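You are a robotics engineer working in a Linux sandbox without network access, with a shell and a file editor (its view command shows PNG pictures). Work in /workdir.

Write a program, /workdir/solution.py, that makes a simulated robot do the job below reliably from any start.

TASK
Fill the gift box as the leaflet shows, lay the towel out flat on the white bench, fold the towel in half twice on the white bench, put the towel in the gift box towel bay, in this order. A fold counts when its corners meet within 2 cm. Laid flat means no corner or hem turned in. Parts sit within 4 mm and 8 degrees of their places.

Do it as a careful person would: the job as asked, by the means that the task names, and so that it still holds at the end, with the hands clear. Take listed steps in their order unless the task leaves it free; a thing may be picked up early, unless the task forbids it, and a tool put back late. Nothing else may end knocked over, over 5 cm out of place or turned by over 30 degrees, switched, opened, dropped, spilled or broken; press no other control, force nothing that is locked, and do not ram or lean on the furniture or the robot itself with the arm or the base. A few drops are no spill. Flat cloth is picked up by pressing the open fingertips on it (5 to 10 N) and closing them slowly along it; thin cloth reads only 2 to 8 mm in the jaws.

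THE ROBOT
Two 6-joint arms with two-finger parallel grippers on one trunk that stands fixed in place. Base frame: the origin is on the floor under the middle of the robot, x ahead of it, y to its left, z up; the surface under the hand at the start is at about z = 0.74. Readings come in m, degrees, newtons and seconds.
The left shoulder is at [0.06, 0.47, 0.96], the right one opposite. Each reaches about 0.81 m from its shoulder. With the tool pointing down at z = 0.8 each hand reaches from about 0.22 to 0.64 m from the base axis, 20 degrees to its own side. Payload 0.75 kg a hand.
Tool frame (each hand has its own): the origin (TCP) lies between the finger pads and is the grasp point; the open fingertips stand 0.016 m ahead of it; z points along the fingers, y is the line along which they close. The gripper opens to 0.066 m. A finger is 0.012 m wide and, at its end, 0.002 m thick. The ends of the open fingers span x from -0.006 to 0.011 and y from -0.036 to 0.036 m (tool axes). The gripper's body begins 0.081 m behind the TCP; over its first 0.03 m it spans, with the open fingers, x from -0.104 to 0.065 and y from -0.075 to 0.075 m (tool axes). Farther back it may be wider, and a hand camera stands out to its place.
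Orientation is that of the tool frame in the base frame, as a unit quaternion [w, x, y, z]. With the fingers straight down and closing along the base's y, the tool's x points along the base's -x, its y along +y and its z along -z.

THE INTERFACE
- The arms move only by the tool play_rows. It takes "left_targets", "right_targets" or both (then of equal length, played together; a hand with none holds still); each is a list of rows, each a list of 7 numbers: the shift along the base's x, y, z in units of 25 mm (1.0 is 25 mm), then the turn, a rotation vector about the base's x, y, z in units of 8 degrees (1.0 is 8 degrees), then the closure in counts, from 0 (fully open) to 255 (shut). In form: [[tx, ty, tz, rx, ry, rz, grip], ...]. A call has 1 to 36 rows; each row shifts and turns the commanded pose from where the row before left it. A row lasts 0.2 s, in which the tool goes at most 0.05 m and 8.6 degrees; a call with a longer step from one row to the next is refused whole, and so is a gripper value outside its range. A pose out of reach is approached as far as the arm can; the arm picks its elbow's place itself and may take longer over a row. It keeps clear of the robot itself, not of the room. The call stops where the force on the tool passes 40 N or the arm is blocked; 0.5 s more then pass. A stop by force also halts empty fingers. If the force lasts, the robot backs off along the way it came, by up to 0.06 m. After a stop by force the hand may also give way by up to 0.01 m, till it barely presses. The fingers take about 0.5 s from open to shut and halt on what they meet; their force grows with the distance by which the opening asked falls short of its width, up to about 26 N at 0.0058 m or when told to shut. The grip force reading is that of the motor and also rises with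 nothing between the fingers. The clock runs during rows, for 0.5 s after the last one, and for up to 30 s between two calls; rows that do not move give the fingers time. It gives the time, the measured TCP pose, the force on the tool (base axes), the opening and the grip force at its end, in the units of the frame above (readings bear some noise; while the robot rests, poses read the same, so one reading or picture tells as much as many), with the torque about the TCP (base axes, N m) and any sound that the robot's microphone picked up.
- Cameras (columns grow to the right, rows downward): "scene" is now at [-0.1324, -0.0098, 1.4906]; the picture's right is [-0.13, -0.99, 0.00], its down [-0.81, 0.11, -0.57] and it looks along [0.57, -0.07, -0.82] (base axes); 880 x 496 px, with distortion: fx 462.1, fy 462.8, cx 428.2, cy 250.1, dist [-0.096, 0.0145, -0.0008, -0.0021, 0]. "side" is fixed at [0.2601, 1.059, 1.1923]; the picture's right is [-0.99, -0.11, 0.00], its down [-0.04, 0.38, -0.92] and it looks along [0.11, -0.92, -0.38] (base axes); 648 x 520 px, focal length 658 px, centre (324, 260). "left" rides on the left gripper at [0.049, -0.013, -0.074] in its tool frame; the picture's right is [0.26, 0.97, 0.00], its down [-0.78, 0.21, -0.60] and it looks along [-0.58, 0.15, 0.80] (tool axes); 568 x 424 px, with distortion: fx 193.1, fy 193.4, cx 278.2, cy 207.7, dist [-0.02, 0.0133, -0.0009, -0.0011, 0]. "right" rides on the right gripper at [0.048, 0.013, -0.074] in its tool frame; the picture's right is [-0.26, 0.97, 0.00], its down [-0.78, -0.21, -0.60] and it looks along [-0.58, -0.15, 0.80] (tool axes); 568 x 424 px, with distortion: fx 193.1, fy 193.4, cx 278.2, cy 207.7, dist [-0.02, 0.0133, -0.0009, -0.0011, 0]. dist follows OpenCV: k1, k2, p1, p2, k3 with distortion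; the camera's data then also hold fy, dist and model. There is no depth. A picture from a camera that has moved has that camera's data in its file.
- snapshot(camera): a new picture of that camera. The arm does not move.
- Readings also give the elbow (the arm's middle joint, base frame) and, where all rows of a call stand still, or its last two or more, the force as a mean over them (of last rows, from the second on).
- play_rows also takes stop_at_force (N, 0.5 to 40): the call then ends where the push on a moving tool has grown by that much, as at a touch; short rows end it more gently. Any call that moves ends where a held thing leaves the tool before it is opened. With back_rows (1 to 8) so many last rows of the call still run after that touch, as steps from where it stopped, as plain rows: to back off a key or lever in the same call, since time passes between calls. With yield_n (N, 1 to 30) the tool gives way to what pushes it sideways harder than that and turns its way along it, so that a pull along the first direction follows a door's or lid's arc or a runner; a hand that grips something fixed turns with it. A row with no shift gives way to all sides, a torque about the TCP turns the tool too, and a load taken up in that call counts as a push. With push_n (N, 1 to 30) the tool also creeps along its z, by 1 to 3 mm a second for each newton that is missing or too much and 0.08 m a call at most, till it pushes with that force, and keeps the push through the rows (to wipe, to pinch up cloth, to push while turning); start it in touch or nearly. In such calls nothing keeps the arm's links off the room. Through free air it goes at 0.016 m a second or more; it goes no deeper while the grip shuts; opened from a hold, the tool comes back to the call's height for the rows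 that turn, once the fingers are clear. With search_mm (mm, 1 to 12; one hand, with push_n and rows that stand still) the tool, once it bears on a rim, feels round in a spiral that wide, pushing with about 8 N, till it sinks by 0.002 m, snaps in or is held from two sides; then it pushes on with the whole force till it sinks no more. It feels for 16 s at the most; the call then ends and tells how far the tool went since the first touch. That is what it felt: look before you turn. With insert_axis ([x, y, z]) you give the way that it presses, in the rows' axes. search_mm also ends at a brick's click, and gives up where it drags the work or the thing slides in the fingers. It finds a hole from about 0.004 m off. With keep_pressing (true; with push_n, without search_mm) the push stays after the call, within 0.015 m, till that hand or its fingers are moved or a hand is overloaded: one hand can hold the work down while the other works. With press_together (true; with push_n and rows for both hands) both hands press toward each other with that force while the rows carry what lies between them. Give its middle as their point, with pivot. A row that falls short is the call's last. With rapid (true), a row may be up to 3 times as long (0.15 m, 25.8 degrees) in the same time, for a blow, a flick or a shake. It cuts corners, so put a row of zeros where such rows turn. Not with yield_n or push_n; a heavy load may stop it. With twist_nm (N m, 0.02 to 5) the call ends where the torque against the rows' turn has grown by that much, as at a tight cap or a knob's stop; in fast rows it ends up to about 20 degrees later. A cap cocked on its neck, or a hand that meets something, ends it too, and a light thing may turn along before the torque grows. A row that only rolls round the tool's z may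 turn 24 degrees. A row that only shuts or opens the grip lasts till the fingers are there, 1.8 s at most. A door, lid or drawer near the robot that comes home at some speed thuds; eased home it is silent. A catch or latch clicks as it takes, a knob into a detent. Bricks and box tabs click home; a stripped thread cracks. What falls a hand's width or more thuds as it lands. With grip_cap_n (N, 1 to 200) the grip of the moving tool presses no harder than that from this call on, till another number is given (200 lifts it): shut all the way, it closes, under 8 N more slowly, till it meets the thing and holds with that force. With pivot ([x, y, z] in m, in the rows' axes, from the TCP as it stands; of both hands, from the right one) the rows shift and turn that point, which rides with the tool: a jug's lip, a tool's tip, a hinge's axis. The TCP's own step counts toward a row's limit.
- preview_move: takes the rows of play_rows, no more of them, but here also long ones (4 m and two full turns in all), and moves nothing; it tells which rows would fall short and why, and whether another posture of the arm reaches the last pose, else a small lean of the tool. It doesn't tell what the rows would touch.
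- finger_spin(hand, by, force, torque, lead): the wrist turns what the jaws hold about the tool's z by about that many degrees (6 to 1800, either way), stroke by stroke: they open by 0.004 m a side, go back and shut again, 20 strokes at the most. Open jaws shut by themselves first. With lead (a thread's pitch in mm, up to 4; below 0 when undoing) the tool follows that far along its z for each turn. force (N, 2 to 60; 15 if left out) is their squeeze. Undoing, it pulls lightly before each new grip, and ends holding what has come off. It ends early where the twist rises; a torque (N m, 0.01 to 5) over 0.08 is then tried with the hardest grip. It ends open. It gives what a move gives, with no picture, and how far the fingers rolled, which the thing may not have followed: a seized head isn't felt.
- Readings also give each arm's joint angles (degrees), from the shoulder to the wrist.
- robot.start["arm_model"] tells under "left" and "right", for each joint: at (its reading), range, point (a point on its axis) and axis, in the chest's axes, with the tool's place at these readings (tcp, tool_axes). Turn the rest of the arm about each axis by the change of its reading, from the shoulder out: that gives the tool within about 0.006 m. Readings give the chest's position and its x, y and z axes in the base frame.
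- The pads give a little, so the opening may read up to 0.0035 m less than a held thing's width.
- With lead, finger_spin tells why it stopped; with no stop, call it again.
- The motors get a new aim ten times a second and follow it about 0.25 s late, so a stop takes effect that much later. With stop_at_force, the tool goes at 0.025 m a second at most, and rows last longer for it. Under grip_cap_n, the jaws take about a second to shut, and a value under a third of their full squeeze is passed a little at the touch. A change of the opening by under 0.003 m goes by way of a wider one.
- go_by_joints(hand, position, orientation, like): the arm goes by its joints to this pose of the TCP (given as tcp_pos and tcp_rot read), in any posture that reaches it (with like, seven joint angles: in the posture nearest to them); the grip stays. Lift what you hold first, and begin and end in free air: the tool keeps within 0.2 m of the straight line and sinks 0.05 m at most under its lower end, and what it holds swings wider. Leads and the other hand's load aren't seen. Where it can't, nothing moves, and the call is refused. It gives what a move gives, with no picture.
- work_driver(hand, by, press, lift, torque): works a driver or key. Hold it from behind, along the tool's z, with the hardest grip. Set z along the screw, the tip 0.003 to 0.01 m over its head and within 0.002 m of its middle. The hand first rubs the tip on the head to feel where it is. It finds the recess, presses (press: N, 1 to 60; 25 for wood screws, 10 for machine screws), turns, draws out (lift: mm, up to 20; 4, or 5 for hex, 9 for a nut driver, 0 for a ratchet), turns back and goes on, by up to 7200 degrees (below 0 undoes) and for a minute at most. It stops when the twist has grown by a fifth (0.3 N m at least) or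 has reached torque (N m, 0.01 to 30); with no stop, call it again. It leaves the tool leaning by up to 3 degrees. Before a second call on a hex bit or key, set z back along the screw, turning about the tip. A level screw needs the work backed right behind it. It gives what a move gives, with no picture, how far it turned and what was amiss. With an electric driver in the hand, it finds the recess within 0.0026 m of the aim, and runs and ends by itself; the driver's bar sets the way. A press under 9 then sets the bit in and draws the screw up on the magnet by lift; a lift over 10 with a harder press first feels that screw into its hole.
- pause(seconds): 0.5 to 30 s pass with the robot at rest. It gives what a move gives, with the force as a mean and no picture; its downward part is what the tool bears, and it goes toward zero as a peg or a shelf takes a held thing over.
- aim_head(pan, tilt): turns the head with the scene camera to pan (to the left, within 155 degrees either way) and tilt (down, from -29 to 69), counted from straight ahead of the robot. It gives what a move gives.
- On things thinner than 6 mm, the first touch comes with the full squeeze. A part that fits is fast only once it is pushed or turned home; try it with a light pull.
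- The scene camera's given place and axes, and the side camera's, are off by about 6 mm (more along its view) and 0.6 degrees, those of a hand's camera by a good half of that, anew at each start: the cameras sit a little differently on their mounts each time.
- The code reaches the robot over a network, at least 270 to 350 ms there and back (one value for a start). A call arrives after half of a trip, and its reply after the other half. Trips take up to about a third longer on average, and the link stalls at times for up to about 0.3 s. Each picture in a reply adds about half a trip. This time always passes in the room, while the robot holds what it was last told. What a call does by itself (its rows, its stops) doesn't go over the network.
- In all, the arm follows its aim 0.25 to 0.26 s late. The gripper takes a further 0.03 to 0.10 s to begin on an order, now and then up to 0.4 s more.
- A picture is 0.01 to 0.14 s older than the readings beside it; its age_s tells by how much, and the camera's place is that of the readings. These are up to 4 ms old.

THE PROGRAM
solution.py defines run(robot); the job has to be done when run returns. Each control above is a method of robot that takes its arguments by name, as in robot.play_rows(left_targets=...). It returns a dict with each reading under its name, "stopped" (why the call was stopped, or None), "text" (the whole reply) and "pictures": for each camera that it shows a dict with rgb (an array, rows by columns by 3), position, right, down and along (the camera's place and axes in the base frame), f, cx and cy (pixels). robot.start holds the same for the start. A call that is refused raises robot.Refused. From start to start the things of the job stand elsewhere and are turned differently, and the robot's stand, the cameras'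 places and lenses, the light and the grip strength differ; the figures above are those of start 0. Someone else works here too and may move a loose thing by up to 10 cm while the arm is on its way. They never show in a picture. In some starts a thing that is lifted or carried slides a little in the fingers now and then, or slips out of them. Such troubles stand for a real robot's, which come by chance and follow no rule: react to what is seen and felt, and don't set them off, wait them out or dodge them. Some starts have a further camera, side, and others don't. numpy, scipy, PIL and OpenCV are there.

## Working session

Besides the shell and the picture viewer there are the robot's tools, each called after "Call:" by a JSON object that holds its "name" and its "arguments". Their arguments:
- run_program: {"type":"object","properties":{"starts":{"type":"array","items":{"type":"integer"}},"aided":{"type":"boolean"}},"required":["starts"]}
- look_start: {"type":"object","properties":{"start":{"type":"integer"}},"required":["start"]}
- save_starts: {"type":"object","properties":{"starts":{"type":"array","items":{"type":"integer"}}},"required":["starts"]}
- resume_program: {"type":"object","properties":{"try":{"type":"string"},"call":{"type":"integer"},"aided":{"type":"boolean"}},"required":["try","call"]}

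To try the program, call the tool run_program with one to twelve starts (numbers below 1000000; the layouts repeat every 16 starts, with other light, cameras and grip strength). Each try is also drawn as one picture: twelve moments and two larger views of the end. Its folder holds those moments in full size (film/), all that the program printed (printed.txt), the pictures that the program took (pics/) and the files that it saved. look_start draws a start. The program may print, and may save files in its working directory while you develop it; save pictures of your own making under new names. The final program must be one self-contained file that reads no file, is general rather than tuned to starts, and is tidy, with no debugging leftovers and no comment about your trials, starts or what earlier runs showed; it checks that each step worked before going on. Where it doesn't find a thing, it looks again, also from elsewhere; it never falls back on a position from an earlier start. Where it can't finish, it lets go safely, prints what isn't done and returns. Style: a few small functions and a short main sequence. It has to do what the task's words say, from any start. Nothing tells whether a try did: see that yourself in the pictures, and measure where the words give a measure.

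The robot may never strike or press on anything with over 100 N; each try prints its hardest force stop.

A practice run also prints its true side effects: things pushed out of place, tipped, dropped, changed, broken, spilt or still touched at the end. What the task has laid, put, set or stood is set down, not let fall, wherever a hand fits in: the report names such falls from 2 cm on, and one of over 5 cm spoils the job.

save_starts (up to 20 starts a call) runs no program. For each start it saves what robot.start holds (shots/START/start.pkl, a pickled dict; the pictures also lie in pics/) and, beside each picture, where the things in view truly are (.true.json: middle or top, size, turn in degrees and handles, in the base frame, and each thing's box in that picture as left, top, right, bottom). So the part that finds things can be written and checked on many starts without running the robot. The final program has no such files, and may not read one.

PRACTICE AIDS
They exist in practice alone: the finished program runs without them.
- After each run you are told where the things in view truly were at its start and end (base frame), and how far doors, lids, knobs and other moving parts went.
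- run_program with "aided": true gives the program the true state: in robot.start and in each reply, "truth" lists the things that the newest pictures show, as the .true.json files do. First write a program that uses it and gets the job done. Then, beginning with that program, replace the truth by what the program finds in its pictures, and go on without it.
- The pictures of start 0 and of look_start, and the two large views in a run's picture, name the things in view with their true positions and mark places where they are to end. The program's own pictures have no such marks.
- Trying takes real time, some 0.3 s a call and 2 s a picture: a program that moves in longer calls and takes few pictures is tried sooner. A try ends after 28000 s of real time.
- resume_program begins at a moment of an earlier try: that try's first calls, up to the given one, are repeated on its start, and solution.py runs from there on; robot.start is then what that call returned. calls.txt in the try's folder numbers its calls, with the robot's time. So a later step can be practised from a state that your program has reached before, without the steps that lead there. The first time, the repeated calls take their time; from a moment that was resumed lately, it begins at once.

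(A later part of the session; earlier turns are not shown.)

```bash
cd /workdir && cat src/40_robot.py src/45_bench.py
```

```text
# ---------------------------------------------------------------- moving the robot

FULL_GAP, FINGERTIP, PAD_MIDDLE = 0.066, 0.016, 0.003
PARKED = {"left": Frame(np.array([0.25, 0.62, 1.02]), tool(30)), "right": Frame(np.array([0.24, -0.66, 1.02]), tool(-30))}


class Arm:
    """One arm: its last readings, and the errors of its joints' zeros and of its camera's mount."""

    def __init__(self, hand, reply):
        self.hand, self.closure = hand, 0
        self.offsets, self.mount, self.aim = np.zeros(6), np.zeros(6), None
        self.read(reply)

    def read(self, reply):
        w, x, y, z = reply[self.hand + "_tcp_rot"]
        self.reading = Frame(np.array(reply[self.hand + "_tcp_pos"]), Rotation.from_quat([x, y, z, w]).as_matrix())
        self.joints = np.delete(reply[self.hand + "_joint angles"], 2)
        self.gap, self.force = reply[self.hand + "_finger_gap"], np.array(reply[self.hand + "_force"])

    def corrected(self, read, joints, mount=np.zeros(6)):
        """Where a frame that rides on the gripper truly is."""
        (p, r), (true_p, true_r) = forward(self.hand, joints), forward(self.hand, joints + self.offsets)
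        return Frame(true_p + true_r @ (r.T @ (read.origin - p) + mount[:3]), true_r @ turned(mount[3:]) @ r.T @ read.axes)

    @property
    def pose(self):
        return self.corrected(self.reading, self.joints)

    def solve(self, pose):
        return inverse(self.hand, pose.origin, pose.axes)

    def reaches(self, pose, margin=0.0):
        return joint_margin(self.hand, pose.origin, pose.axes) > margin

    def azimuth(self, position):
        return bearing(position[:2] - shoulder(self.hand)[:2])

    def between(self, a, b, share):
        """A pose on the straight way from a to b; a wide turn goes the way that the wrist allows."""
        if length(turn_between(a.axes, b.axes)) > 100:
            middle = Frame((a.origin + b.origin) / 2, forward(self.hand, (self.solve(a) + self.solve(b)) / 2)[1])
            a, b, share = (a, middle, 2 * share) if share < 0.5 else (middle, b, 2 * share - 1)
        return Frame(a.origin + share * (b.origin - a.origin), turned(share * turn_between(a.axes, b.axes)) @ a.axes)

    def softness(self, q):
        """Degrees by which each joint sags under the arm's weight, and by which friction lets it trail."""
        position, axes = forward(self.hand, q)
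        reach = length((position - 0.15 * axes[:, 2] - shoulder(self.hand))[:2])
        return (np.array([0, 3.1 * reach - 0.33, 0.5, 0, 0.15, 0]),
                np.array([0.27, 0.27 + 1.1 * reach, 0.4, 0.1, 0.12, 0.25]))

    def aims(self, poses):
        """The joint aims from here through these poses, each led by the sag and the friction to be overcome."""
        rest = self.solve(self.pose) - self.offsets
        sag, band = self.softness(rest)
        lead = 0 * band if self.aim is None else np.clip(self.aim + sag - rest, -band - 0.3, band + 0.3)
        aims = [rest + lead - sag]
        for pose in poses:
            q = self.solve(pose) - self.offsets
            sag, band = self.softness(q)
            moves = np.abs(q - rest) > 0.05
            lead, rest = np.where(moves, band * np.sign(q - rest), lead), np.where(moves, q, rest)
            aims.append(q + lead - sag)
        return aims

    def rows(self, aims, closures):
        steps = [forward(self.hand, q) for q in aims]
        return [[*((q - p) / 0.025).tolist(), *(turn_between(r, s) / 8).tolist(), int(closure)]
                for (p, r), (q, s), closure in zip(steps, steps[1:], closures)]


def shifted(pose, shift):
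    return Frame(pose.origin + shift, pose.axes)


def at_height(pose, z):
    return Frame(at(pose.origin, z), pose.axes)


def closure_for(gap):
    return round(255 * (1 - min(max(gap / FULL_GAP, 0), 1)))


class Robot:
    """The robot in true coordinates."""

    def __init__(self, controls):
        self.controls = controls
        self.arms = {hand: Arm(hand, controls.start) for hand in SIDE}
        self.left, self.right = self.arms["left"], self.arms["right"]
        self.head_error = np.zeros(6)

    def call(self, control, **arguments):
        reply = getattr(self.controls, control)(**arguments)
        for arm in self.arms.values():
            arm.read(reply)
        return reply["stopped"]

    def move(self, ways, speed=0.17, turn_rate=32.0, settle=0, gap=None, may_stop=False, **options):
        """Takes each arm through its list of poses, all in step. With `gap`, the fingers go there on the way."""
        ways = {arm: [arm.pose] + list(way) for arm, way in ways.items()}
        spans = np.max([[max(length(b.origin - a.origin) / speed, length(turn_between(a.axes, b.axes)) / turn_rate, 1e-3)
                         for a, b in zip(way, way[1:])] for way in ways.values()], axis=0)
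        steps = np.minimum(np.arange(1, math.ceil(spans.sum() / 0.2) + 2), 2)
        clock = np.cumsum(np.minimum(steps, steps[::-1]), dtype=float)
        marks = np.interp(clock / clock[-1] * spans.sum(), np.r_[0, np.cumsum(spans)], np.arange(len(spans) + 1))
        marks = np.r_[marks, [marks[-1]] * settle]
        plans = {}
        for arm, way in ways.items():
            legs = np.minimum(marks.astype(int), len(spans) - 1)
            poses = [arm.between(way[leg], way[leg + 1], mark - leg) for leg, mark in zip(legs, marks)]
            if not all(arm.reaches(pose, -2.4) for pose in poses[len(poses) // 4:]):
                raise Trouble(f"a pose is out of the {arm.hand} arm's reach")
            goal = arm.closure if gap is None else closure_for(gap)
            plans[arm] = arm.aims(poses), np.linspace(arm.closure, goal, len(poses) + 1)[1:].round()
        stopped = self.play(plans, **options)
        if stopped and not may_stop:
            raise Trouble(f"the move was stopped ({stopped})")
        return stopped

    def swing(self, goals, **options):
        """Takes the arms to these poses with every joint turning evenly."""
        ends = {arm: (arm.solve(arm.pose), arm.solve(goal)) for arm, goal in goals.items()}
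        self.move({arm: [Frame(*forward(arm.hand, q)) for q in np.linspace(*ends[arm], 13)[1:]] for arm in goals},
                  **options)

    def play(self, plans, **options):
        rows = {arm: arm.rows(*plan) for arm, plan in plans.items()}
        count = len(next(iter(rows.values())))
        for first in range(0, count, 36):
            stopped = self.call("play_rows", **{arm.hand + "_targets": r[first:first + 36] for arm, r in rows.items()},
                                **options)
            last = min(first + 36, count)
            for arm, (aims, closures) in plans.items():
                arm.closure, arm.aim = closures[last - 1], arm.solve(arm.reading) if stopped else aims[last]
            if stopped:
                return stopped
        return None

    def grip(self, arms, gap, rows=1, **options):
        """Takes the fingers of these arms to a gap, over so many rows."""
        goal, targets = closure_for(gap), {}
        for arm in arms:
            closures = np.linspace(arm.closure, goal, rows + 1)[1:].round()
            targets[arm.hand + "_targets"] = [[0, 0, 0, 0, 0, 0, int(c)] for c in (*closures, goal)]
            arm.closure = goal
        return self.call("play_rows", **targets, **options)

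    def settle_at(self, goals, tolerance=0.001, tries=4, **options):
        """Brings the arms to these poses as nearly as their friction allows."""
        for _ in range(tries):
            ways = {arm: [goal] for arm, goal in goals.items() if length(goal.origin - arm.pose.origin) > tolerance}
            if not ways:
                return
            self.move(ways, speed=0.06, **options)

    def travel(self, arm, goal, level, **options):
        """Up to the level, across, and down to the goal."""
        here = arm.pose
        way = [at_height(pose, max(level, pose.origin[2])) for pose in (here, goal)]
        self.move({arm: way + [goal]}, **options)

    def park(self, *arms):
        """Takes the arms up and out of the scene camera's view."""
        ways = {arm: [self.lifted(arm), PARKED[arm.hand]] for arm in arms or self.arms.values()
                if length(arm.pose.origin - PARKED[arm.hand].origin) > 0.03}
        if ways:
            self.move(ways, speed=0.2)

    @staticmethod
    def lifted(arm):
        return at_height(arm.pose, max(arm.pose.origin[2], BENCH + 0.14))

    def look(self, camera):
        view = View(self.controls.snapshot(camera=camera)["pictures"][camera])
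        view.camera, view.joints = camera, self.arms[camera].joints if camera in self.arms else None
        return self.aligned(view)

    def aligned(self, view):
        """Gives the view its camera's true place, as far as that is known."""
        if view.camera in self.arms:
            arm = self.arms[view.camera]
            camera = arm.corrected(Frame(*view.given), view.joints, arm.mount)
        else:
            camera = Frame(*view.given).moved(self.head_error)
        view.eye, view.axes = camera.origin, camera.axes
        return view


def gripper_points(hand, gap):
    """Points on the gripper's underside and flanks, in tool axes."""
    points = []
    for back in (0, 0.008, 0.018, 0.03, 0.042, 0.055, 0.07, 0.085):
        for x in (-0.003 - 0.15 * back, 0.003, 0.008 + 0.2 * back):
            for y in np.linspace(gap / 2, gap / 2 + min(0.002 + 0.43 * back, 0.035), 3):
                points += [(x, y, FINGERTIP - back), (x, -y, FINGERTIP - back)]
    points += itertools.product(np.linspace(-0.04, 0.04, 5), np.linspace(-0.075, 0.075, 9), [-0.081])
    points += itertools.product((-0.104, -0.08, -0.06), (-0.025, 0, 0.025), [-0.081])
    points += itertools.product((0.038, 0.052, 0.066), -0.013 * SIDE[hand] + np.array([-0.015, 0, 0.015]), (-0.07, -0.09))
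    return np.array(points)


# ---------------------------------------------------------------- what is on the bench

FINGER_EDGES = (  # of the right hand's open fingers as its camera sees them, in mm: from, to, outward
    ((-1.8, 33, 16), (-5.8, 33, -25), (-1, -1, 0)), ((7.5, 35, 16), (13.4, 47, -12), (1, 1, 0)),
    ((-2, 33, 16.4), (7.5, 33, 16.4), (0, -1, 1)), ((-0.9, -33, 16), (-9.3, -33, -25), (-1, 1, 0)),
    ((7.8, -35, 16), (13.5, -47, -12), (1, -1, 0)), ((-2, -33, 15.2), (7.5, -33, 15.2), (0, 1, 1)))
HEAD = {"pan": 0, "tilt": 46}


class Bench:
    """Where things were last seen."""

    def __init__(self):
        self.box = self.tray = self.front = None
        self.area = self.towel = np.zeros(Plan.SHAPE, bool)
        self.parts, self.packed = {}, set()

    def pocket(self, kind):
        return Frame(self.box.place(at(kind.pocket, BOX_FLOOR)), self.box.axes)

    def standing(self):
        return {**self.parts, **{kind: self.pocket(kind) for kind in self.packed}}

    def tray_area(self):
        return Plan.area(block_hull(self.tray, TRAY_HALF, 0)) if self.tray else np.zeros(Plan.SHAPE, bool)

    def hulls(self, without=None):
        return [part_hull(kind, frame, 0.002) for kind, frame in self.standing().items() if kind != without]

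    def heights(self, without=None):
        """The height above the bench of whatever stands at each place of the plan."""
        heights = np.maximum(TRAY_HEIGHT * self.tray_area(), 0.085 * self.towel).astype(np.float32)
        x, y, _ = np.moveaxis(self.box.local(np.dstack([Plan.grid(), np.full(Plan.SHAPE, BENCH)])), -1, 0)
        depth = np.minimum(BOX_HALF[0] - np.abs(x), BOX_HALF[1] - np.abs(y))
        wall = (depth < 0.005) | (np.abs(x - np.mean(DIVIDER)) < 0.003)
        box = np.where(wall, BOX_HEIGHT, np.where(x > DIVIDER[1], INSERT_TOP, BOX_FLOOR))
        heights = np.where(depth > -0.001, box, heights).astype(np.float32)
        for kind, frame in self.standing().items():
            if kind != without:
                hull = part_hull(kind, frame)
                heights[Plan.area(hull)] = hull[:, 2].max() - BENCH
        return heights


class Obstacles:
    """A height map, widened by several margins."""
    MARGINS = (1, 3, 5, 8)

    def __init__(self, heights):
        self.maps = [BENCH + cv2.dilate(heights, disc(margin)) for margin in self.MARGINS]

    def tops(self, points, grade):
        column, row = np.clip(Plan.cells(points).round().astype(int), 0, np.array(Plan.SHAPE[::-1]) - 1).T
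        return self.maps[grade][row, column]

    def room(self, points, headroom=0.002):
        """By how many of the margins these points keep clear: 0 if they don't."""
        return sum(bool(np.all(points[:, 2] - self.tops(points, grade) > headroom)) for grade in range(len(self.maps)))

    def level(self, arm, start, goal, points):
        """The least height of the TCP at which these points of the tool pass over all on the way."""
        lifts = []
        for share in np.linspace(0, 1, 25):
            pose = at_height(arm.between(start, goal, share), 0.0)
            placed = pose.place(points)
            lifts.append((self.tops(placed, -1) - placed[:, 2]).max())
        return max(lifts) + 0.014


def towel_area(view, bench, height):
    """The part of the plan that the towel covers, if its outline lies at this height."""
    teal = (Plan.of(view, view.likeness(TOWEL_COLOUR), BENCH + height) > 0.5) & grown(bench.area, 30)
    parts = blobs(closed(opened(teal, 1), 2), 600)
    return parts[0] if parts else np.zeros(Plan.SHAPE, bool)


def survey(robot, bench):
    """Looks over the bench for the box, the tray, the towel and the parts; returns the view."""
    robot.park()
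    view = robot.look("scene")
    found = find_box(view, view.covered_by(*(part_hull(kind, bench.pocket(kind), 0.003) for kind in bench.packed)))
    if found is None:
        raise Trouble("the gift box is not to be seen")
    bench.box = level_frame(found[0].origin, found[0].heading)
    bench.area = bench_mask(view)
    bench.front = Plan.grid()[bench.area & (np.abs(Plan.grid()[..., 1]) < 0.1)][:, 0].min()
    bench.tray, bench.towel = find_tray(view) or bench.tray, towel_area(view, bench, 0.02)
    allowed = bench.area & (Plan.grid()[..., 0] < bench.front + 0.56) & ~Plan.area(block_hull(bench.box, BOX_HALF, 0))
    bench.parts = {}
    for kind in sorted(set(LEAFLET) - bench.packed, key=lambda kind: (kind.colour is None, kind.name)):
        hidden = view.covered_by(*bench.hulls()) if kind.colour is None else False
        frame, score = find_standing(view, kind, allowed & ~grown(bench.tray_area(), 4) if kind.name == "candle tin" else allowed, hidden)
        if score > (0.5 if kind.colour else 0.68):
            bench.parts[kind] = frame
    return view


def finger_shift(arm, view):
    """How far the hand's camera sits from where it is given, judged by the open fingers; None if unclear."""
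    pose, pieces = arm.pose, []
    for line in np.array(FINGER_EDGES, float) * [0.001, -0.001 * SIDE[arm.hand], 0.001]:
        for share in np.linspace(0.2, 0.85, 12 if length(line[1] - line[0]) > 0.02 else 4):
            pieces.append((line[0] + share * (line[1] - line[0]), unit(line[1] - line[0]), unit(line[2])))
    outline, image = tuple(np.array(column) for column in zip(*pieces)), np.sqrt(np.clip(view.colours.max(2), 0, 0.5))
    frame, share, _ = fit_frame(view, image, pose, lambda eye: outline, (0.003,) * 3 + (1e-4,) * 3, (14, 10, 6, 3, 2),
                                np.zeros(image.shape), 0.04)
    return arm.mount[:3] - pose.local(frame.origin) if share > 0.7 else None


def viewing_poses(arm, bench):
    """Poses in varied postures from which the hand's camera sees the box and, from the left, the parts."""
    middle = bench.box.origin
    if arm.hand == "right":
        ways = [(middle[:2] + shift, turn, lean, z) for shift, turn, lean, z in (
            ((-0.08, -0.05), -35, 5, 0.93), ((-0.02, 0.05), 55, 10, 0.9), ((-0.06, 0.12), -70, -5, 0.9))]
        ways.append(((0.36, -0.04), -95, 20, 0.9))
    else:
        ways = [((0.52, 0.1), -65, 20, 0.9), ((0.33, -0.05), 0, 10, 0.9), ((0.32, 0.16), 0, 10, 0.97)]
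    poses = [Frame(at(xy, z), tool(arm.azimuth(np.array(xy)) + turn, lean)) for xy, turn, lean, z in ways]
    return [pose for pose in poses if arm.reaches(pose)]


def adjust(robot, sightings, things, fingers):
    """Finds the errors of joints and cameras, and the things' places, that best explain all the sightings."""
    spread = np.concatenate([[0.005] * 3 + [0.5] * 3] + [[1.5] * 6 + [0.003] * 3 + [0.3] * 3] * 2 + [[0.02, 0.02, 3]] * len(things))
    first = dict(things)

    def misses(x):
        robot.head_error, robot.left.offsets, robot.left.mount, robot.right.offsets, robot.right.mount = (
            (x * spread)[:30].reshape(5, 6))
        for name, (dx, dy, turn) in zip(first, (x * spread)[30:].reshape(-1, 3)):
            things[name] = level_frame(first[name].origin[:2] + (dx, dy), first[name].heading + turn * (name == "box"))
        terms = [x] + [(arm.mount[:3] - shift) / 0.0008 for arm, shift in fingers.items()]
        for view, seen in sightings:
            robot.aligned(view)
            for name, (points, pixels, normals) in seen.items():
                miss = ((view.project(things[name].place(points)) - pixels) * normals).sum(1)
                terms.append(np.arcsinh(miss / 0.5) * min(1.0, math.sqrt(80 / len(miss))))
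        return np.concatenate(terms)

    return float(np.median(np.abs(misses(least_squares(misses, np.zeros(len(spread)), max_nfev=25).x))))


def calibrate(robot, bench):
    """Brings both arms and the three cameras into agreement by looking at the box and the parts from each."""
    views, fingers = [survey(robot, bench)], {}
    for arm in (robot.right, robot.left):
        shifts = []
        for pose in viewing_poses(arm, bench):
            robot.travel(arm, pose, BENCH + 0.16, settle=1, gap=FULL_GAP)
            views.append(robot.look(arm.hand))
            shifts += [shift for shift in [finger_shift(arm, views[-1])] if shift is not None]
        if shifts:
            fingers[arm] = np.median(shifts, axis=0)
            arm.mount = np.r_[fingers[arm], 0, 0, 0]
        robot.park(arm)
    things = {"box": bench.box, **bench.parts}
    survey(robot, bench)
    if length(bench.box.origin - things["box"].origin) > 0.004 or abs(wrap(bench.box.heading - things["box"].heading)) > 1.5:
        raise Trouble("the gift box was moved while it was looked at")
    things = {name: frame for name, frame in things.items()
              if name == "box" or name in bench.parts and length(bench.parts[name].origin - frame.origin) < 0.004}
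    for rough in (True, False):
        sightings = [(view, things_in(robot.aligned(view), bench, things, rough)) for view in views]
        miss = adjust(robot, sightings, things, fingers)
    if miss > 0.8 or sum("box" in seen for _, seen in sightings) < len(views) - 2:
        raise Trouble("the cameras' views do not agree")
    bench.box = things.pop("box")
    survey(robot, bench)


def things_in(view, bench, things, rough):
    """The edges of the box and, once the errors are roughly known, of the parts in this view."""
    hulls = {name: part_hull(name, frame, 0.008 if rough else 0.003) for name, frame in things.items() if name != "box"}
    hidden, seen = view.covered_by(*hulls.values()), {}
    _, share, edges = fit_box(view, things["box"], (0.01, 0.01, 0.01, 2, 2, 2), (14, 14, 10, 7, 4, 3, 2)[0 if rough else 3:], hidden)
    if share > 0.6 and len(edges[0]) > 60:
        seen["box"] = edges
    for kind in () if rough else hulls:
        away = length(things[kind].origin - view.eye)
        if kind.colour and (away < 0.3 or view.camera == "scene"):
            nearer = [hull for other, hull in hulls.items() if length(things[other].origin - view.eye) < away]
            hidden = view.robot_mask | view.covered_by(*nearer)
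            guess, score = search_part(view, kind, things[kind], 0.006, 0.0015, hidden)
            frame, share, (points, pixels, normals) = fit_part(view, kind, guess, (0.002,) * 3 + (0.5,) * 3, hidden)
            if score > 0.6 and share > 0.6 and len(points) > 25:
                seen[kind] = (points, pixels, normals)
    return seen
```

```bash
cd /workdir && cat src/30_things.py src/50_parts.py
```

```text
# ---------------------------------------------------------------- finding the box and the parts

@dataclass
class Frame:
    """Where a rigid thing is: the middle of its underside, and its axes as columns."""
    origin: np.ndarray
    axes: np.ndarray

    def place(self, points):
        return self.origin + np.asarray(points, float) @ self.axes.T

    def local(self, points):
        return (points - self.origin) @ self.axes

    def moved(self, x):
        """Shifted by x[:3] and turned by x[3:] degrees, both in its own axes."""
        return Frame(self.place(x[:3]), self.axes @ turned(x[3:]))

    @property
    def heading(self):
        return bearing(self.axes[:, 0])


def level_frame(xy, heading=0.0, z=BENCH):
    return Frame(at(xy, z), rot("z", heading))


def ring(count, start=0.0, end=2 * math.pi):
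    angles = start + (end - start) * (np.arange(count) + 0.5) / count
    return np.stack([np.cos(angles), np.sin(angles), 0 * angles], 1)


def box_outline(eye):
    """The box's edges between dark and light as seen from `eye`: points, tangents, ways to the light side."""
    points, outward = [], []
    for kind in LEAFLET:
        points.append(at(kind.pocket, INSERT_TOP) + (kind.radius + POCKET_PLAY) * ring(24))
        outward.append(ring(24))
    a, b = BOX_HALF[0] - BOX_WALL, BOX_HALF[1] - BOX_WALL
    for x0, x1, y, floor, light in ((-BOX_HALF[0], *BOX_HALF, 0.0, 1), (-a, DIVIDER[0], b, BOX_FLOOR, -1),
                                    (DIVIDER[1], a, b, INSERT_TOP, -1)):
        corners = np.array([(x0, -y), (x1, -y), (x1, y), (x0, y), (x0, -y)])
        for p, q in zip(corners, corners[1:]):
            normal = light * np.cross(unit(at(q - p, 0)), UP)
            z = floor if (eye[:2] - p) @ normal[:2] > 0 else BOX_HEIGHT
            points.append(at(p, z) + np.linspace(0.08, 0.92, 16)[:, None] * at(q - p, 0))
            outward.append(np.tile(normal, (16, 1)))
    outward = np.vstack(outward)
    return np.vstack(points), np.cross(outward, UP), outward


def part_outline(kind, eye):
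    """A part's silhouette and the rims of its sections as seen from `eye`, in its own axes."""
    facing, pieces = math.atan2(eye[1], eye[0]), []
    for number, (radius, low, high) in enumerate(kind.sections):
        half = math.acos(min(radius / max(length(eye[:2]), 1e-6), 1.0))
        for side in ring(2, facing - 2 * half, facing + 2 * half):
            heights = np.linspace(low + 0.003, high - 0.002, round((high - low) / 0.006))
            pieces += [(radius * side + z * UP, UP, side) for z in heights]
        if number == 0:
            near = ring(14, facing - half, facing + half)
            pieces += [(radius * n + low * UP, np.cross(n, UP), n - UP) for n in near]
        arc = math.pi if number == len(kind.sections) - 1 else 1.8
        rim = ring(round(radius * 500 * arc), facing - arc, facing + arc)
        pieces += [(radius * n + high * UP, np.cross(n, UP), n) for n in rim]
    return tuple(np.array(column) for column in zip(*pieces))


def part_hull(kind, frame, margin=0.0):
    return frame.place(np.vstack([(radius + margin) * ring(12) + z * UP
                                  for radius, low, high in kind.sections for z in (low, high + margin)]))


def block_hull(frame, half, height, margin=0.0):
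    x, y = half[0] + margin, half[1] + margin
    return frame.place(list(itertools.product((-x, x), (-y, y), (0, height + margin))))


def fit_frame(view, image, guess, outline, spread, reaches, hidden, least):
    """Refines a frame by its outline(eye); returns it, the share of the outline found, and the edges."""
    @functools.lru_cache(1)
    def laid_out(x0):
        return outline(guess.moved(np.array(x0)).local(view.eye))

    def outline_at(x, x0):
        frame, (points, tangents, outward) = guess.moved(x), laid_out(tuple(x0))
        return frame.place(points), tangents @ frame.axes.T, outward @ frame.axes.T

    x, share, (points, pixels, normals) = fit_outline(view, image, outline_at, spread, reaches, hidden, least)
    frame = guess.moved(x)
    return frame, share, (frame.local(points), pixels, normals)


def fit_box(view, guess, spread, reaches, hidden=False):
    return fit_frame(view, view.colours[..., 1], guess, box_outline, spread, reaches, view.robot_mask | hidden, 0.1)


def part_image(view, kind):
    """The picture in which a part's edges are sought: its colours, and how like the part's they are."""
    shades = np.sqrt(np.maximum(view.colours, 0))
    return shades if kind.colour is None else np.dstack([shades, 0.12 * view.likeness(kind.colour)])


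def fit_part(view, kind, guess, spread, hidden=False, reaches=(4, 3, 2, 2)):
    return fit_frame(view, part_image(view, kind), guess, functools.partial(part_outline, kind), spread, reaches,
                     hidden | np.zeros(view.rgb.shape[:2], bool), 0.02)


def part_scores(view, kind, frames, hidden=False):
    """How well a part's outline and colour show at each of these frames, from 0 to 1."""
    points, tangents, outward = part_outline(kind, frames[len(frames) // 2].local(view.eye))
    origins, axes = np.array([f.origin for f in frames]), np.array([f.axes.T for f in frames])
    pixels, normals = image_normals(view, origins[:, None] + points @ axes, tangents @ axes, outward @ axes)
    shades = np.sqrt(np.maximum(view.colours, 0))
    across = np.stack([view.sample(shades, pixels + k * normals) for k in (-3, -1, 1, 3)])
    step = np.linalg.norm(across[2] - across[1], axis=-1)
    ramp = np.linalg.norm(across[3] - across[0], axis=-1)
    score = np.clip(np.minimum(step, 1.7 * step - 0.45 * ramp) / 0.05, 0, 1)
    if kind.colour is None:
        score *= view.sample(view.hsv[..., 1] < 0.16, pixels - 3 * normals)
    else:
        like = view.likeness(kind.colour)
        inside, outside = view.sample(like, pixels - 2 * normals), view.sample(like, pixels + 2 * normals)
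        score = 0.4 * score + 0.6 * inside * (1 - 0.6 * outside)
    seen = view.sample(hidden | np.zeros(view.rgb.shape[:2], bool), pixels, 1.0) == 0
    return (score * seen).sum(1) / np.maximum(seen.sum(1), 0.6 * len(points))


def search_part(view, kind, guess, reach, step, hidden=False):
    """The best of the places around `guess`, shifted level, and its score."""
    shifts = np.arange(-reach, reach + step / 2, step)
    frames = [Frame(guess.origin + [x, y, 0], guess.axes) for x in shifts for y in shifts]
    scores = part_scores(view, kind, frames, hidden)
    return frames[int(np.argmax(scores))], float(scores.max())


class Plan:
    """A grid on the bench as seen from above: rows run along x, columns along y."""
    CELL, CORNER, SHAPE = 0.0025, np.array([0.12, -0.78]), (330, 624)

    @classmethod
    def cells(cls, xy):
        """As picture coordinates: column, row."""
        return ((np.asarray(xy)[..., :2] - cls.CORNER) / cls.CELL)[..., ::-1]

    @classmethod
    def places(cls, cells):
        return cls.CORNER + np.asarray(cells, float)[..., ::-1] * cls.CELL

    @classmethod
    def grid(cls):
        return cls.places(np.stack(np.meshgrid(np.arange(cls.SHAPE[1]), np.arange(cls.SHAPE[0])), -1))

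    @classmethod
    def of(cls, view, image, z=BENCH):
        """The image as it would lie on the level z."""
        return view.sample(image, view.project(np.dstack([cls.grid(), np.full(cls.SHAPE, z)])))

    @classmethod
    def area(cls, points):
        """The mask of these points' convex hull."""
        mask = np.zeros(cls.SHAPE, np.uint8)
        cv2.fillConvexPoly(mask, cv2.convexHull(cls.cells(points).round().astype(np.int32)), 1)
        return mask > 0


def find_box(view, hidden=False):
    """The box anywhere on the bench, or None."""
    red = Plan.of(view, view.likeness(BOX_COLOUR), BENCH + 0.8 * BOX_HEIGHT)
    red = cv2.resize(red, None, fx=0.5, fy=0.5, interpolation=cv2.INTER_AREA)
    offsets = (np.stack(np.meshgrid(np.arange(-48, 49), np.arange(-48, 49), indexing="ij"), -1)) * 2 * Plan.CELL
    found = []
    for heading in range(0, 360, 5):
        x, y = np.moveaxis(offsets @ rot("z", heading)[:2, :2], -1, 0)
        depth = np.minimum(BOX_HALF[0] - np.abs(x), BOX_HALF[1] - np.abs(y))
        walls = (np.abs(depth) < 0.008) | ((depth > 0) & (np.abs(x - np.mean(DIVIDER)) < 0.008))
        match = cv2.filter2D(red, -1, np.where(walls, 1.0, -0.15 * (depth > 0)).astype(np.float32),
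                             borderType=cv2.BORDER_CONSTANT)
        _, score, _, cell = cv2.minMaxLoc(match)
        found.append((score, heading, Plan.places(2 * np.array(cell) + 0.5)))
    fits = [fit_box(view, level_frame(xy, heading), (0.01, 0.01, 0.004, 0.4, 0.4, 4), (6, 4, 3, 2), hidden)
            for _, heading, xy in sorted(found, key=lambda f: -f[0])[:3]]
    best = max(fits, key=lambda fit: fit[1])
    return best if best[1] > 0.55 else None


def bench_mask(view):
    """The part of the plan that is the white bench, with whatever stands on it."""
    hsv = Plan.of(view, view.hsv)
    pale = opened((hsv[..., 2] > 0.62) & (hsv[..., 1] < 0.11), 2)
    middle = Plan.area(np.array([(0.3, -0.15), (0.3, 0.2), (0.6, 0.2), (0.6, -0.15)]))
    return Plan.area(Plan.places(pixels_of(max(blobs(pale), key=lambda part: (part & middle).sum()))))


def bright_discs(view, radius, z):
    """For each place of the plan, how much a pale disc on the level z stands out there on all sides."""
    grey = cv2.GaussianBlur(Plan.of(view, view.colours.min(2), z), (0, 0), 0.8)
    total = np.zeros(Plan.SHAPE, np.float32)
    for way in ring(20)[:, :2] / Plan.CELL:
        inside, outside = (np.roll(grey, np.round(r * way).astype(int), (0, 1)) for r in (radius - 0.005, radius + 0.005))
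        total += np.clip((inside - outside) / 0.05, -1, 1) * (inside > 0.6) / 20
    return total


def part_candidates(view, kind, allowed):
    """Places of the plan where a part may be: patches of its colour, or for a white one, its bright lid."""
    if kind.colour is None:
        evidence = bright_discs(view, kind.radius, BENCH + kind.height) * allowed
    else:
        evidence = cv2.GaussianBlur(Plan.of(view, view.likeness(kind.colour), BENCH + kind.height / 2) * allowed,
                                    (0, 0), 5)
    for _ in range(5):
        _, peak, _, cell = cv2.minMaxLoc(evidence)
        if peak < 0.1:
            return
        cv2.circle(evidence, cell, 16, 0, -1)
        yield Plan.places(cell)


def find_standing(view, kind, allowed, hidden=False):
    """An upright part anywhere in the allowed part of the plan: its frame and score."""
    found = [search_part(view, kind, level_frame(xy), 0.021 if kind.colour else 0.006, 0.003, hidden)
             for xy in part_candidates(view, kind, allowed)]
    if not found:
        return None, 0.0
    return search_part(view, kind, max(found, key=lambda f: f[1])[0], 0.003, 0.001, hidden)


def fit_rectangle(evidence, half):
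    """The level frame of the rectangle of this size that holds the most evidence in the plan, and its mean there."""
    coarse = cv2.resize(evidence.astype(np.float32), None, fx=0.5, fy=0.5, interpolation=cv2.INTER_AREA)
    span = np.arange(-round(length(half) / Plan.CELL / 2) - 3, round(length(half) / Plan.CELL / 2) + 4)
    offsets, found = np.stack(np.meshgrid(span, span, indexing="ij"), -1) * 2 * Plan.CELL, []
    for heading in range(-90, 90, 2):
        depth = (half - np.abs(offsets @ rot("z", heading)[:2, :2])).min(2)
        shape = np.clip(0.5 + depth / 0.02, 0, 1).astype(np.float32)
        _, score, _, cell = cv2.minMaxLoc(cv2.filter2D(coarse, -1, shape / shape.sum(), borderType=cv2.BORDER_CONSTANT))
        found.append((score, heading, Plan.places(2 * np.array(cell) + 0.5)))
    score, heading, xy = max(found, key=lambda f: f[0])
    return level_frame(xy, heading), score


def find_tray(view):
    """The towel's tray, or None."""
    orange = view.likeness(TRAY_COLOUR)
    unknown = view.robot_mask | grown(view.likeness(TOWEL_COLOUR) > 0.3, 2)
    frame, score = fit_rectangle(Plan.of(view, (2 * orange - 1) * ~unknown, BENCH + TRAY_HEIGHT / 2), TRAY_HALF)
    return frame if score > 0.15 else None


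# ---------------------------------------------------------------- filling the box

OVER_PARTS = BENCH + 0.115  # a TCP at this height passes over every part


def holding_pose(kind, frame, heading, lean):
    """The tool's pose with its pads on an upright part."""
    axes = tool(heading, lean)
    return Frame(frame.place([0, 0, kind.held_at]) - axes @ [PAD_MIDDLE, 0, 0.007], axes)


def best_heading(arm, kind, frame, lean, gap, obstacles):
    """The cost and heading of the roomiest way to hold a part that stands there; None if there is none."""
    points, options = gripper_points(arm.hand, gap), []
    for turn in range(-120, 121, 10):
        heading = arm.azimuth(frame.origin) + turn
        pose = holding_pose(kind, frame, heading, lean)
        if arm.reaches(pose, 1.5) and arm.reaches(at_height(pose, OVER_PARTS + 0.06), 1.5):
            room = obstacles.room(pose.place(points))
            if room:
                options.append((abs(turn) / 100 + (4, 1.5, 0.5, 0)[room - 1], heading))
    return min(options, default=None)


def plan_carry(arm, kind, start, goal, obstacles):
    """The lean and the two headings with which this arm takes a part from start to goal; None if it can't."""
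    options = []
    for lean in (0, 8, 15, 20, 25, 30, 35, 40):
        take = best_heading(arm, kind, start, lean, min(2 * kind.radius + 0.022, FULL_GAP), obstacles)
        put = take and best_heading(arm, kind, goal, lean, 2 * kind.radius + 0.008, obstacles)
        if put:
            options.append((take[0] + put[0] + (max(lean - 8, 4) / 18) ** 2, lean, take[1], put[1]))
    return min(options)[1:] if options else None


def relay_spots(robot, bench, heights):
    """Free places that both arms reach, the best first."""
    free = cv2.distanceTransform((bench.area & (heights == 0)).astype(np.uint8), cv2.DIST_L2, 5) * Plan.CELL
    grid = Plan.grid()
    reach = np.maximum(*(np.linalg.norm(grid - shoulder(hand)[:2], axis=2) for hand in SIDE))
    worth = (np.minimum(free, 0.08) - 0.6 * np.maximum(reach, 0.55) - 9 * (free < 0.045)).astype(np.float32)
    for _ in range(6):
        cell = cv2.minMaxLoc(worth)[3]
        cv2.circle(worth, cell, 14, -9, -1)
        yield level_frame(Plan.places(cell))


def locate_part(robot, arm, bench, kind, guess, reach):
    """Finds an upright part near the guess with the hand's camera."""
    view = robot.look(arm.hand)
    hidden = view.robot_mask
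    frame, score = search_part(view, kind, guess, reach, 0.001 + reach / 30, hidden)
    frame, share, _ = fit_part(view, kind, frame, (0.002, 0.002, 0.0007, 0.3, 0.3, 1e-3), hidden)
    print("  located", kind.name, (frame.origin - guess.origin) * 1000, round(score, 2), round(share, 2))  # DEBUG
    if score < 0.3 or share < 0.2:
        raise Trouble(f"the {kind.name} is not where it was seen")
    return level_frame(frame.origin)


def pick_part(robot, arm, bench, kind, heading, lean):
    """Grips an upright part; returns its frame in tool axes."""
    frame, gap = bench.parts[kind], min(2 * kind.radius + 0.022, FULL_GAP)
    robot.travel(arm, at_height(holding_pose(kind, frame, heading, lean), OVER_PARTS), OVER_PARTS + 0.02, settle=1, gap=gap)
    frame = bench.parts[kind] = locate_part(robot, arm, bench, kind, frame, 0.015)
    goal = holding_pose(kind, frame, heading, lean)
    robot.move({arm: [at_height(goal, arm.pose.origin[2] - 0.004), goal]}, speed=0.06)
    robot.settle_at({arm: goal}, 0.0015, 2)
    frame = locate_part(robot, arm, bench, kind, frame, 0.006)
    robot.settle_at({arm: holding_pose(kind, frame, heading, lean)}, 0.0015, 2)
    robot.grip([arm], 0.0, rows=3)
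    if not holds(arm, kind):
        raise Trouble(f"the fingers missed the {kind.name}")
    pose = arm.pose
    return Frame(pose.local(frame.origin) * [1, 0, 1], pose.axes.T)


def holds(arm, kind):
    return -0.005 < arm.gap - 2 * kind.radius < 0.002


def tool_for(held, goal, heading):
    """The tool's pose that brings a held thing to the goal, upright, with the fingers closing across the heading."""
    axes = goal.axes @ held.axes.T
    axes = rot("z", heading + 90 - bearing(axes[:, 1])) @ axes
    return Frame(goal.origin - axes @ held.origin, axes)


def carry_part(robot, arm, kind, held, goal, heading, obstacles):
    """Carries the part just clear of what lies on the way, till it hangs over the goal."""
    end = tool_for(held, goal, heading)
    level = obstacles.level(arm, arm.pose, end, np.vstack([gripper_points(arm.hand, arm.gap), part_hull(kind, held)]))
    robot.travel(arm, end, level, speed=0.13, settle=1)
    if not holds(arm, kind):
        raise Trouble(f"the {kind.name} slipped out of the fingers")


def see_held(view, arm, kind, held):
    """Where the part now sits in the fingers, in tool axes."""
    pose = arm.pose
    guess = Frame(pose.place(held.origin), pose.axes @ held.axes)
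    pivot, frames = guess.place([0, 0, kind.held_at]), []
    for swing, along, across in itertools.product((0, -24, -16, -8, 8, 16, 24), np.arange(-0.012, 0.005, 0.002),
                                                  np.arange(-0.006, 0.007, 0.002)):
        turn = turned(swing * pose.axes[:, 1])
        frames.append(Frame(pivot + turn @ (guess.origin - pivot) + along * UP + across * pose.axes[:, 0], turn @ guess.axes))
    frames.insert(len(frames) // 2, guess)
    hidden = view.robot_mask if kind.colour is None else view.robot_mask & (view.likeness(kind.colour) < 0.3)
    scores = part_scores(view, kind, frames, hidden)
    starts = [guess, frames[int(np.argmax(scores))]]
    fits = [fit_part(view, kind, start, (0.002, 0.002, 0.0015, 2, 2, 1e-3), hidden) for start in starts]
    frame, share, _ = fits[1] if fits[1][1] > fits[0][1] + 0.08 else fits[0]
    print("  held", (frame.origin - guess.origin) * 1000, turn_between(guess.axes, frame.axes), [round(f[1], 2) for f in fits])  # DEBUG
    return Frame(pose.local(frame.origin), pose.axes.T @ frame.axes) if share > 0.5 else held


def see_box(view, bench, hulls):
    """The box as this view shows it."""
    hidden = view.covered_by(*bench.hulls(), *hulls)
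    box, share, edges = fit_box(view, bench.box, (0.004, 0.004, 0.001, 0.25, 0.25, 1.5), (8, 6, 4, 3, 2), hidden)
    print("  box", (box.origin - bench.box.origin) * 1000, turn_between(bench.box.axes, box.axes), round(share, 2), len(edges[0]))  # DEBUG
    if share < 0.5 or len(edges[0]) < 25:
        raise Trouble("the gift box is not where it was seen")
    return box


def insert_part(robot, arm, bench, kind, held, heading):
    """Lines the held part up with its pocket by the hand's camera and lowers it in."""
    def pose_at(height):
        pocket = bench.pocket(kind)
        return tool_for(held, shifted(pocket, height * pocket.axes[:, 2]), heading)

    rim = INSERT_TOP - BOX_FLOOR
    for look in range(6):
        view = robot.look(arm.hand)
        held = see_held(view, arm, kind, held)
        part = Frame(arm.pose.place(held.origin), arm.pose.axes @ held.axes)
        bench.box = see_box(view, bench, [part_hull(kind, part, 0.002)])
        off = bench.pocket(kind).local(part.origin)
        print("  off", off * 1000)  # DEBUG
        if look and length(off[:2]) < 0.0015:
            break
        robot.move({arm: [pose_at(max(off[2] - 0.004, rim + 0.008)), pose_at(rim + 0.006)]}, speed=0.04)
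        robot.settle_at({arm: pose_at(rim + 0.005)}, 0.0012, 2)
    for height in (0.003, 0.001, -0.002, -0.008):
        robot.move({arm: [pose_at(rim + height)]}, speed=0.02)
        print("  step", height, bench.pocket(kind).local(arm.pose.place(held.origin)) * 1000, arm.force)  # DEBUG
    if bench.pocket(kind).local(arm.pose.place(held.origin))[2] > rim - 0.0045:
        robot.call("play_rows", **{arm.hand + "_targets": [[0, 0, 0, 0, 0, 0, 255]] * 2}, push_n=7, search_mm=4, insert_axis=[0, 0, -1])
        print("  search", robot.controls.last["text"][-400:], bench.pocket(kind).local(arm.pose.place(held.origin)) * 1000)  # DEBUG
    for _ in range(2):
        robot.move({arm: [at_height(arm.pose, pose_at(-0.001).origin[2])]}, speed=0.03)
        depth = bench.pocket(kind).local(arm.pose.place(held.origin))
        print("  down", depth * 1000, arm.force)  # DEBUG
        if depth[2] < 0.002:
            break
    if depth[2] > 0.008:
        raise Trouble(f"the {kind.name} does not go into its pocket")


def let_go_of_part(robot, arm, kind):
    robot.grip([arm], 2 * kind.radius + 0.008)
    robot.move({arm: [at_height(arm.pose, OVER_PARTS)]}, speed=0.1)


def stand_part(robot, arm, bench, kind, held, spot, heading):
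    """Sets the held part down on the bench."""
    held = see_held(robot.look(arm.hand), arm, kind, held)
    robot.move({arm: [tool_for(held, shifted(spot, 0.006 * UP), heading)]}, speed=0.04)
    for _ in range(2):
        robot.move({arm: [tool_for(held, shifted(spot, -0.001 * UP), heading)]}, speed=0.03)
    bench.parts[kind] = level_frame(arm.pose.place(held.origin))
    let_go_of_part(robot, arm, kind)


def relay_part(robot, bench, kind, obstacles):
    """Has the left hand bring a part to where the right one reaches it."""
    for spot in relay_spots(robot, bench, bench.heights(kind)):
        way = plan_carry(robot.left, kind, bench.parts[kind], spot, obstacles)
        if way and plan_carry(robot.right, kind, spot, bench.pocket(kind), obstacles):
            robot.park(robot.right)
            held = pick_part(robot, robot.left, bench, kind, way[1], way[0])
            carry_part(robot, robot.left, kind, held, shifted(spot, 0.015 * UP), way[2], obstacles)
            stand_part(robot, robot.left, bench, kind, held, spot, way[2])
            return robot.park(robot.left)
    raise Trouble(f"neither hand has a way to take the {kind.name}")


def pack_part(robot, bench, kind):
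    arm, obstacles = robot.right, Obstacles(bench.heights(kind))
    if kind not in bench.parts:
        raise Trouble(f"the {kind.name} is not to be seen")
    way = plan_carry(arm, kind, bench.parts[kind], bench.pocket(kind), obstacles)
    if way is None:
        relay_part(robot, bench, kind, obstacles)
        way = plan_carry(arm, kind, bench.parts[kind], bench.pocket(kind), obstacles)
    if way is None:
        raise Trouble(f"the right hand has no way to take the {kind.name}")
    lean, take, put = way
    print(kind.name, way)  # DEBUG
    held = pick_part(robot, arm, bench, kind, take, lean)
    del bench.parts[kind]
    carry_part(robot, arm, kind, held, shifted(bench.pocket(kind), 0.036 * UP), put, obstacles)
    insert_part(robot, arm, bench, kind, held, put)
    let_go_of_part(robot, arm, kind)
    bench.packed.add(kind)
```

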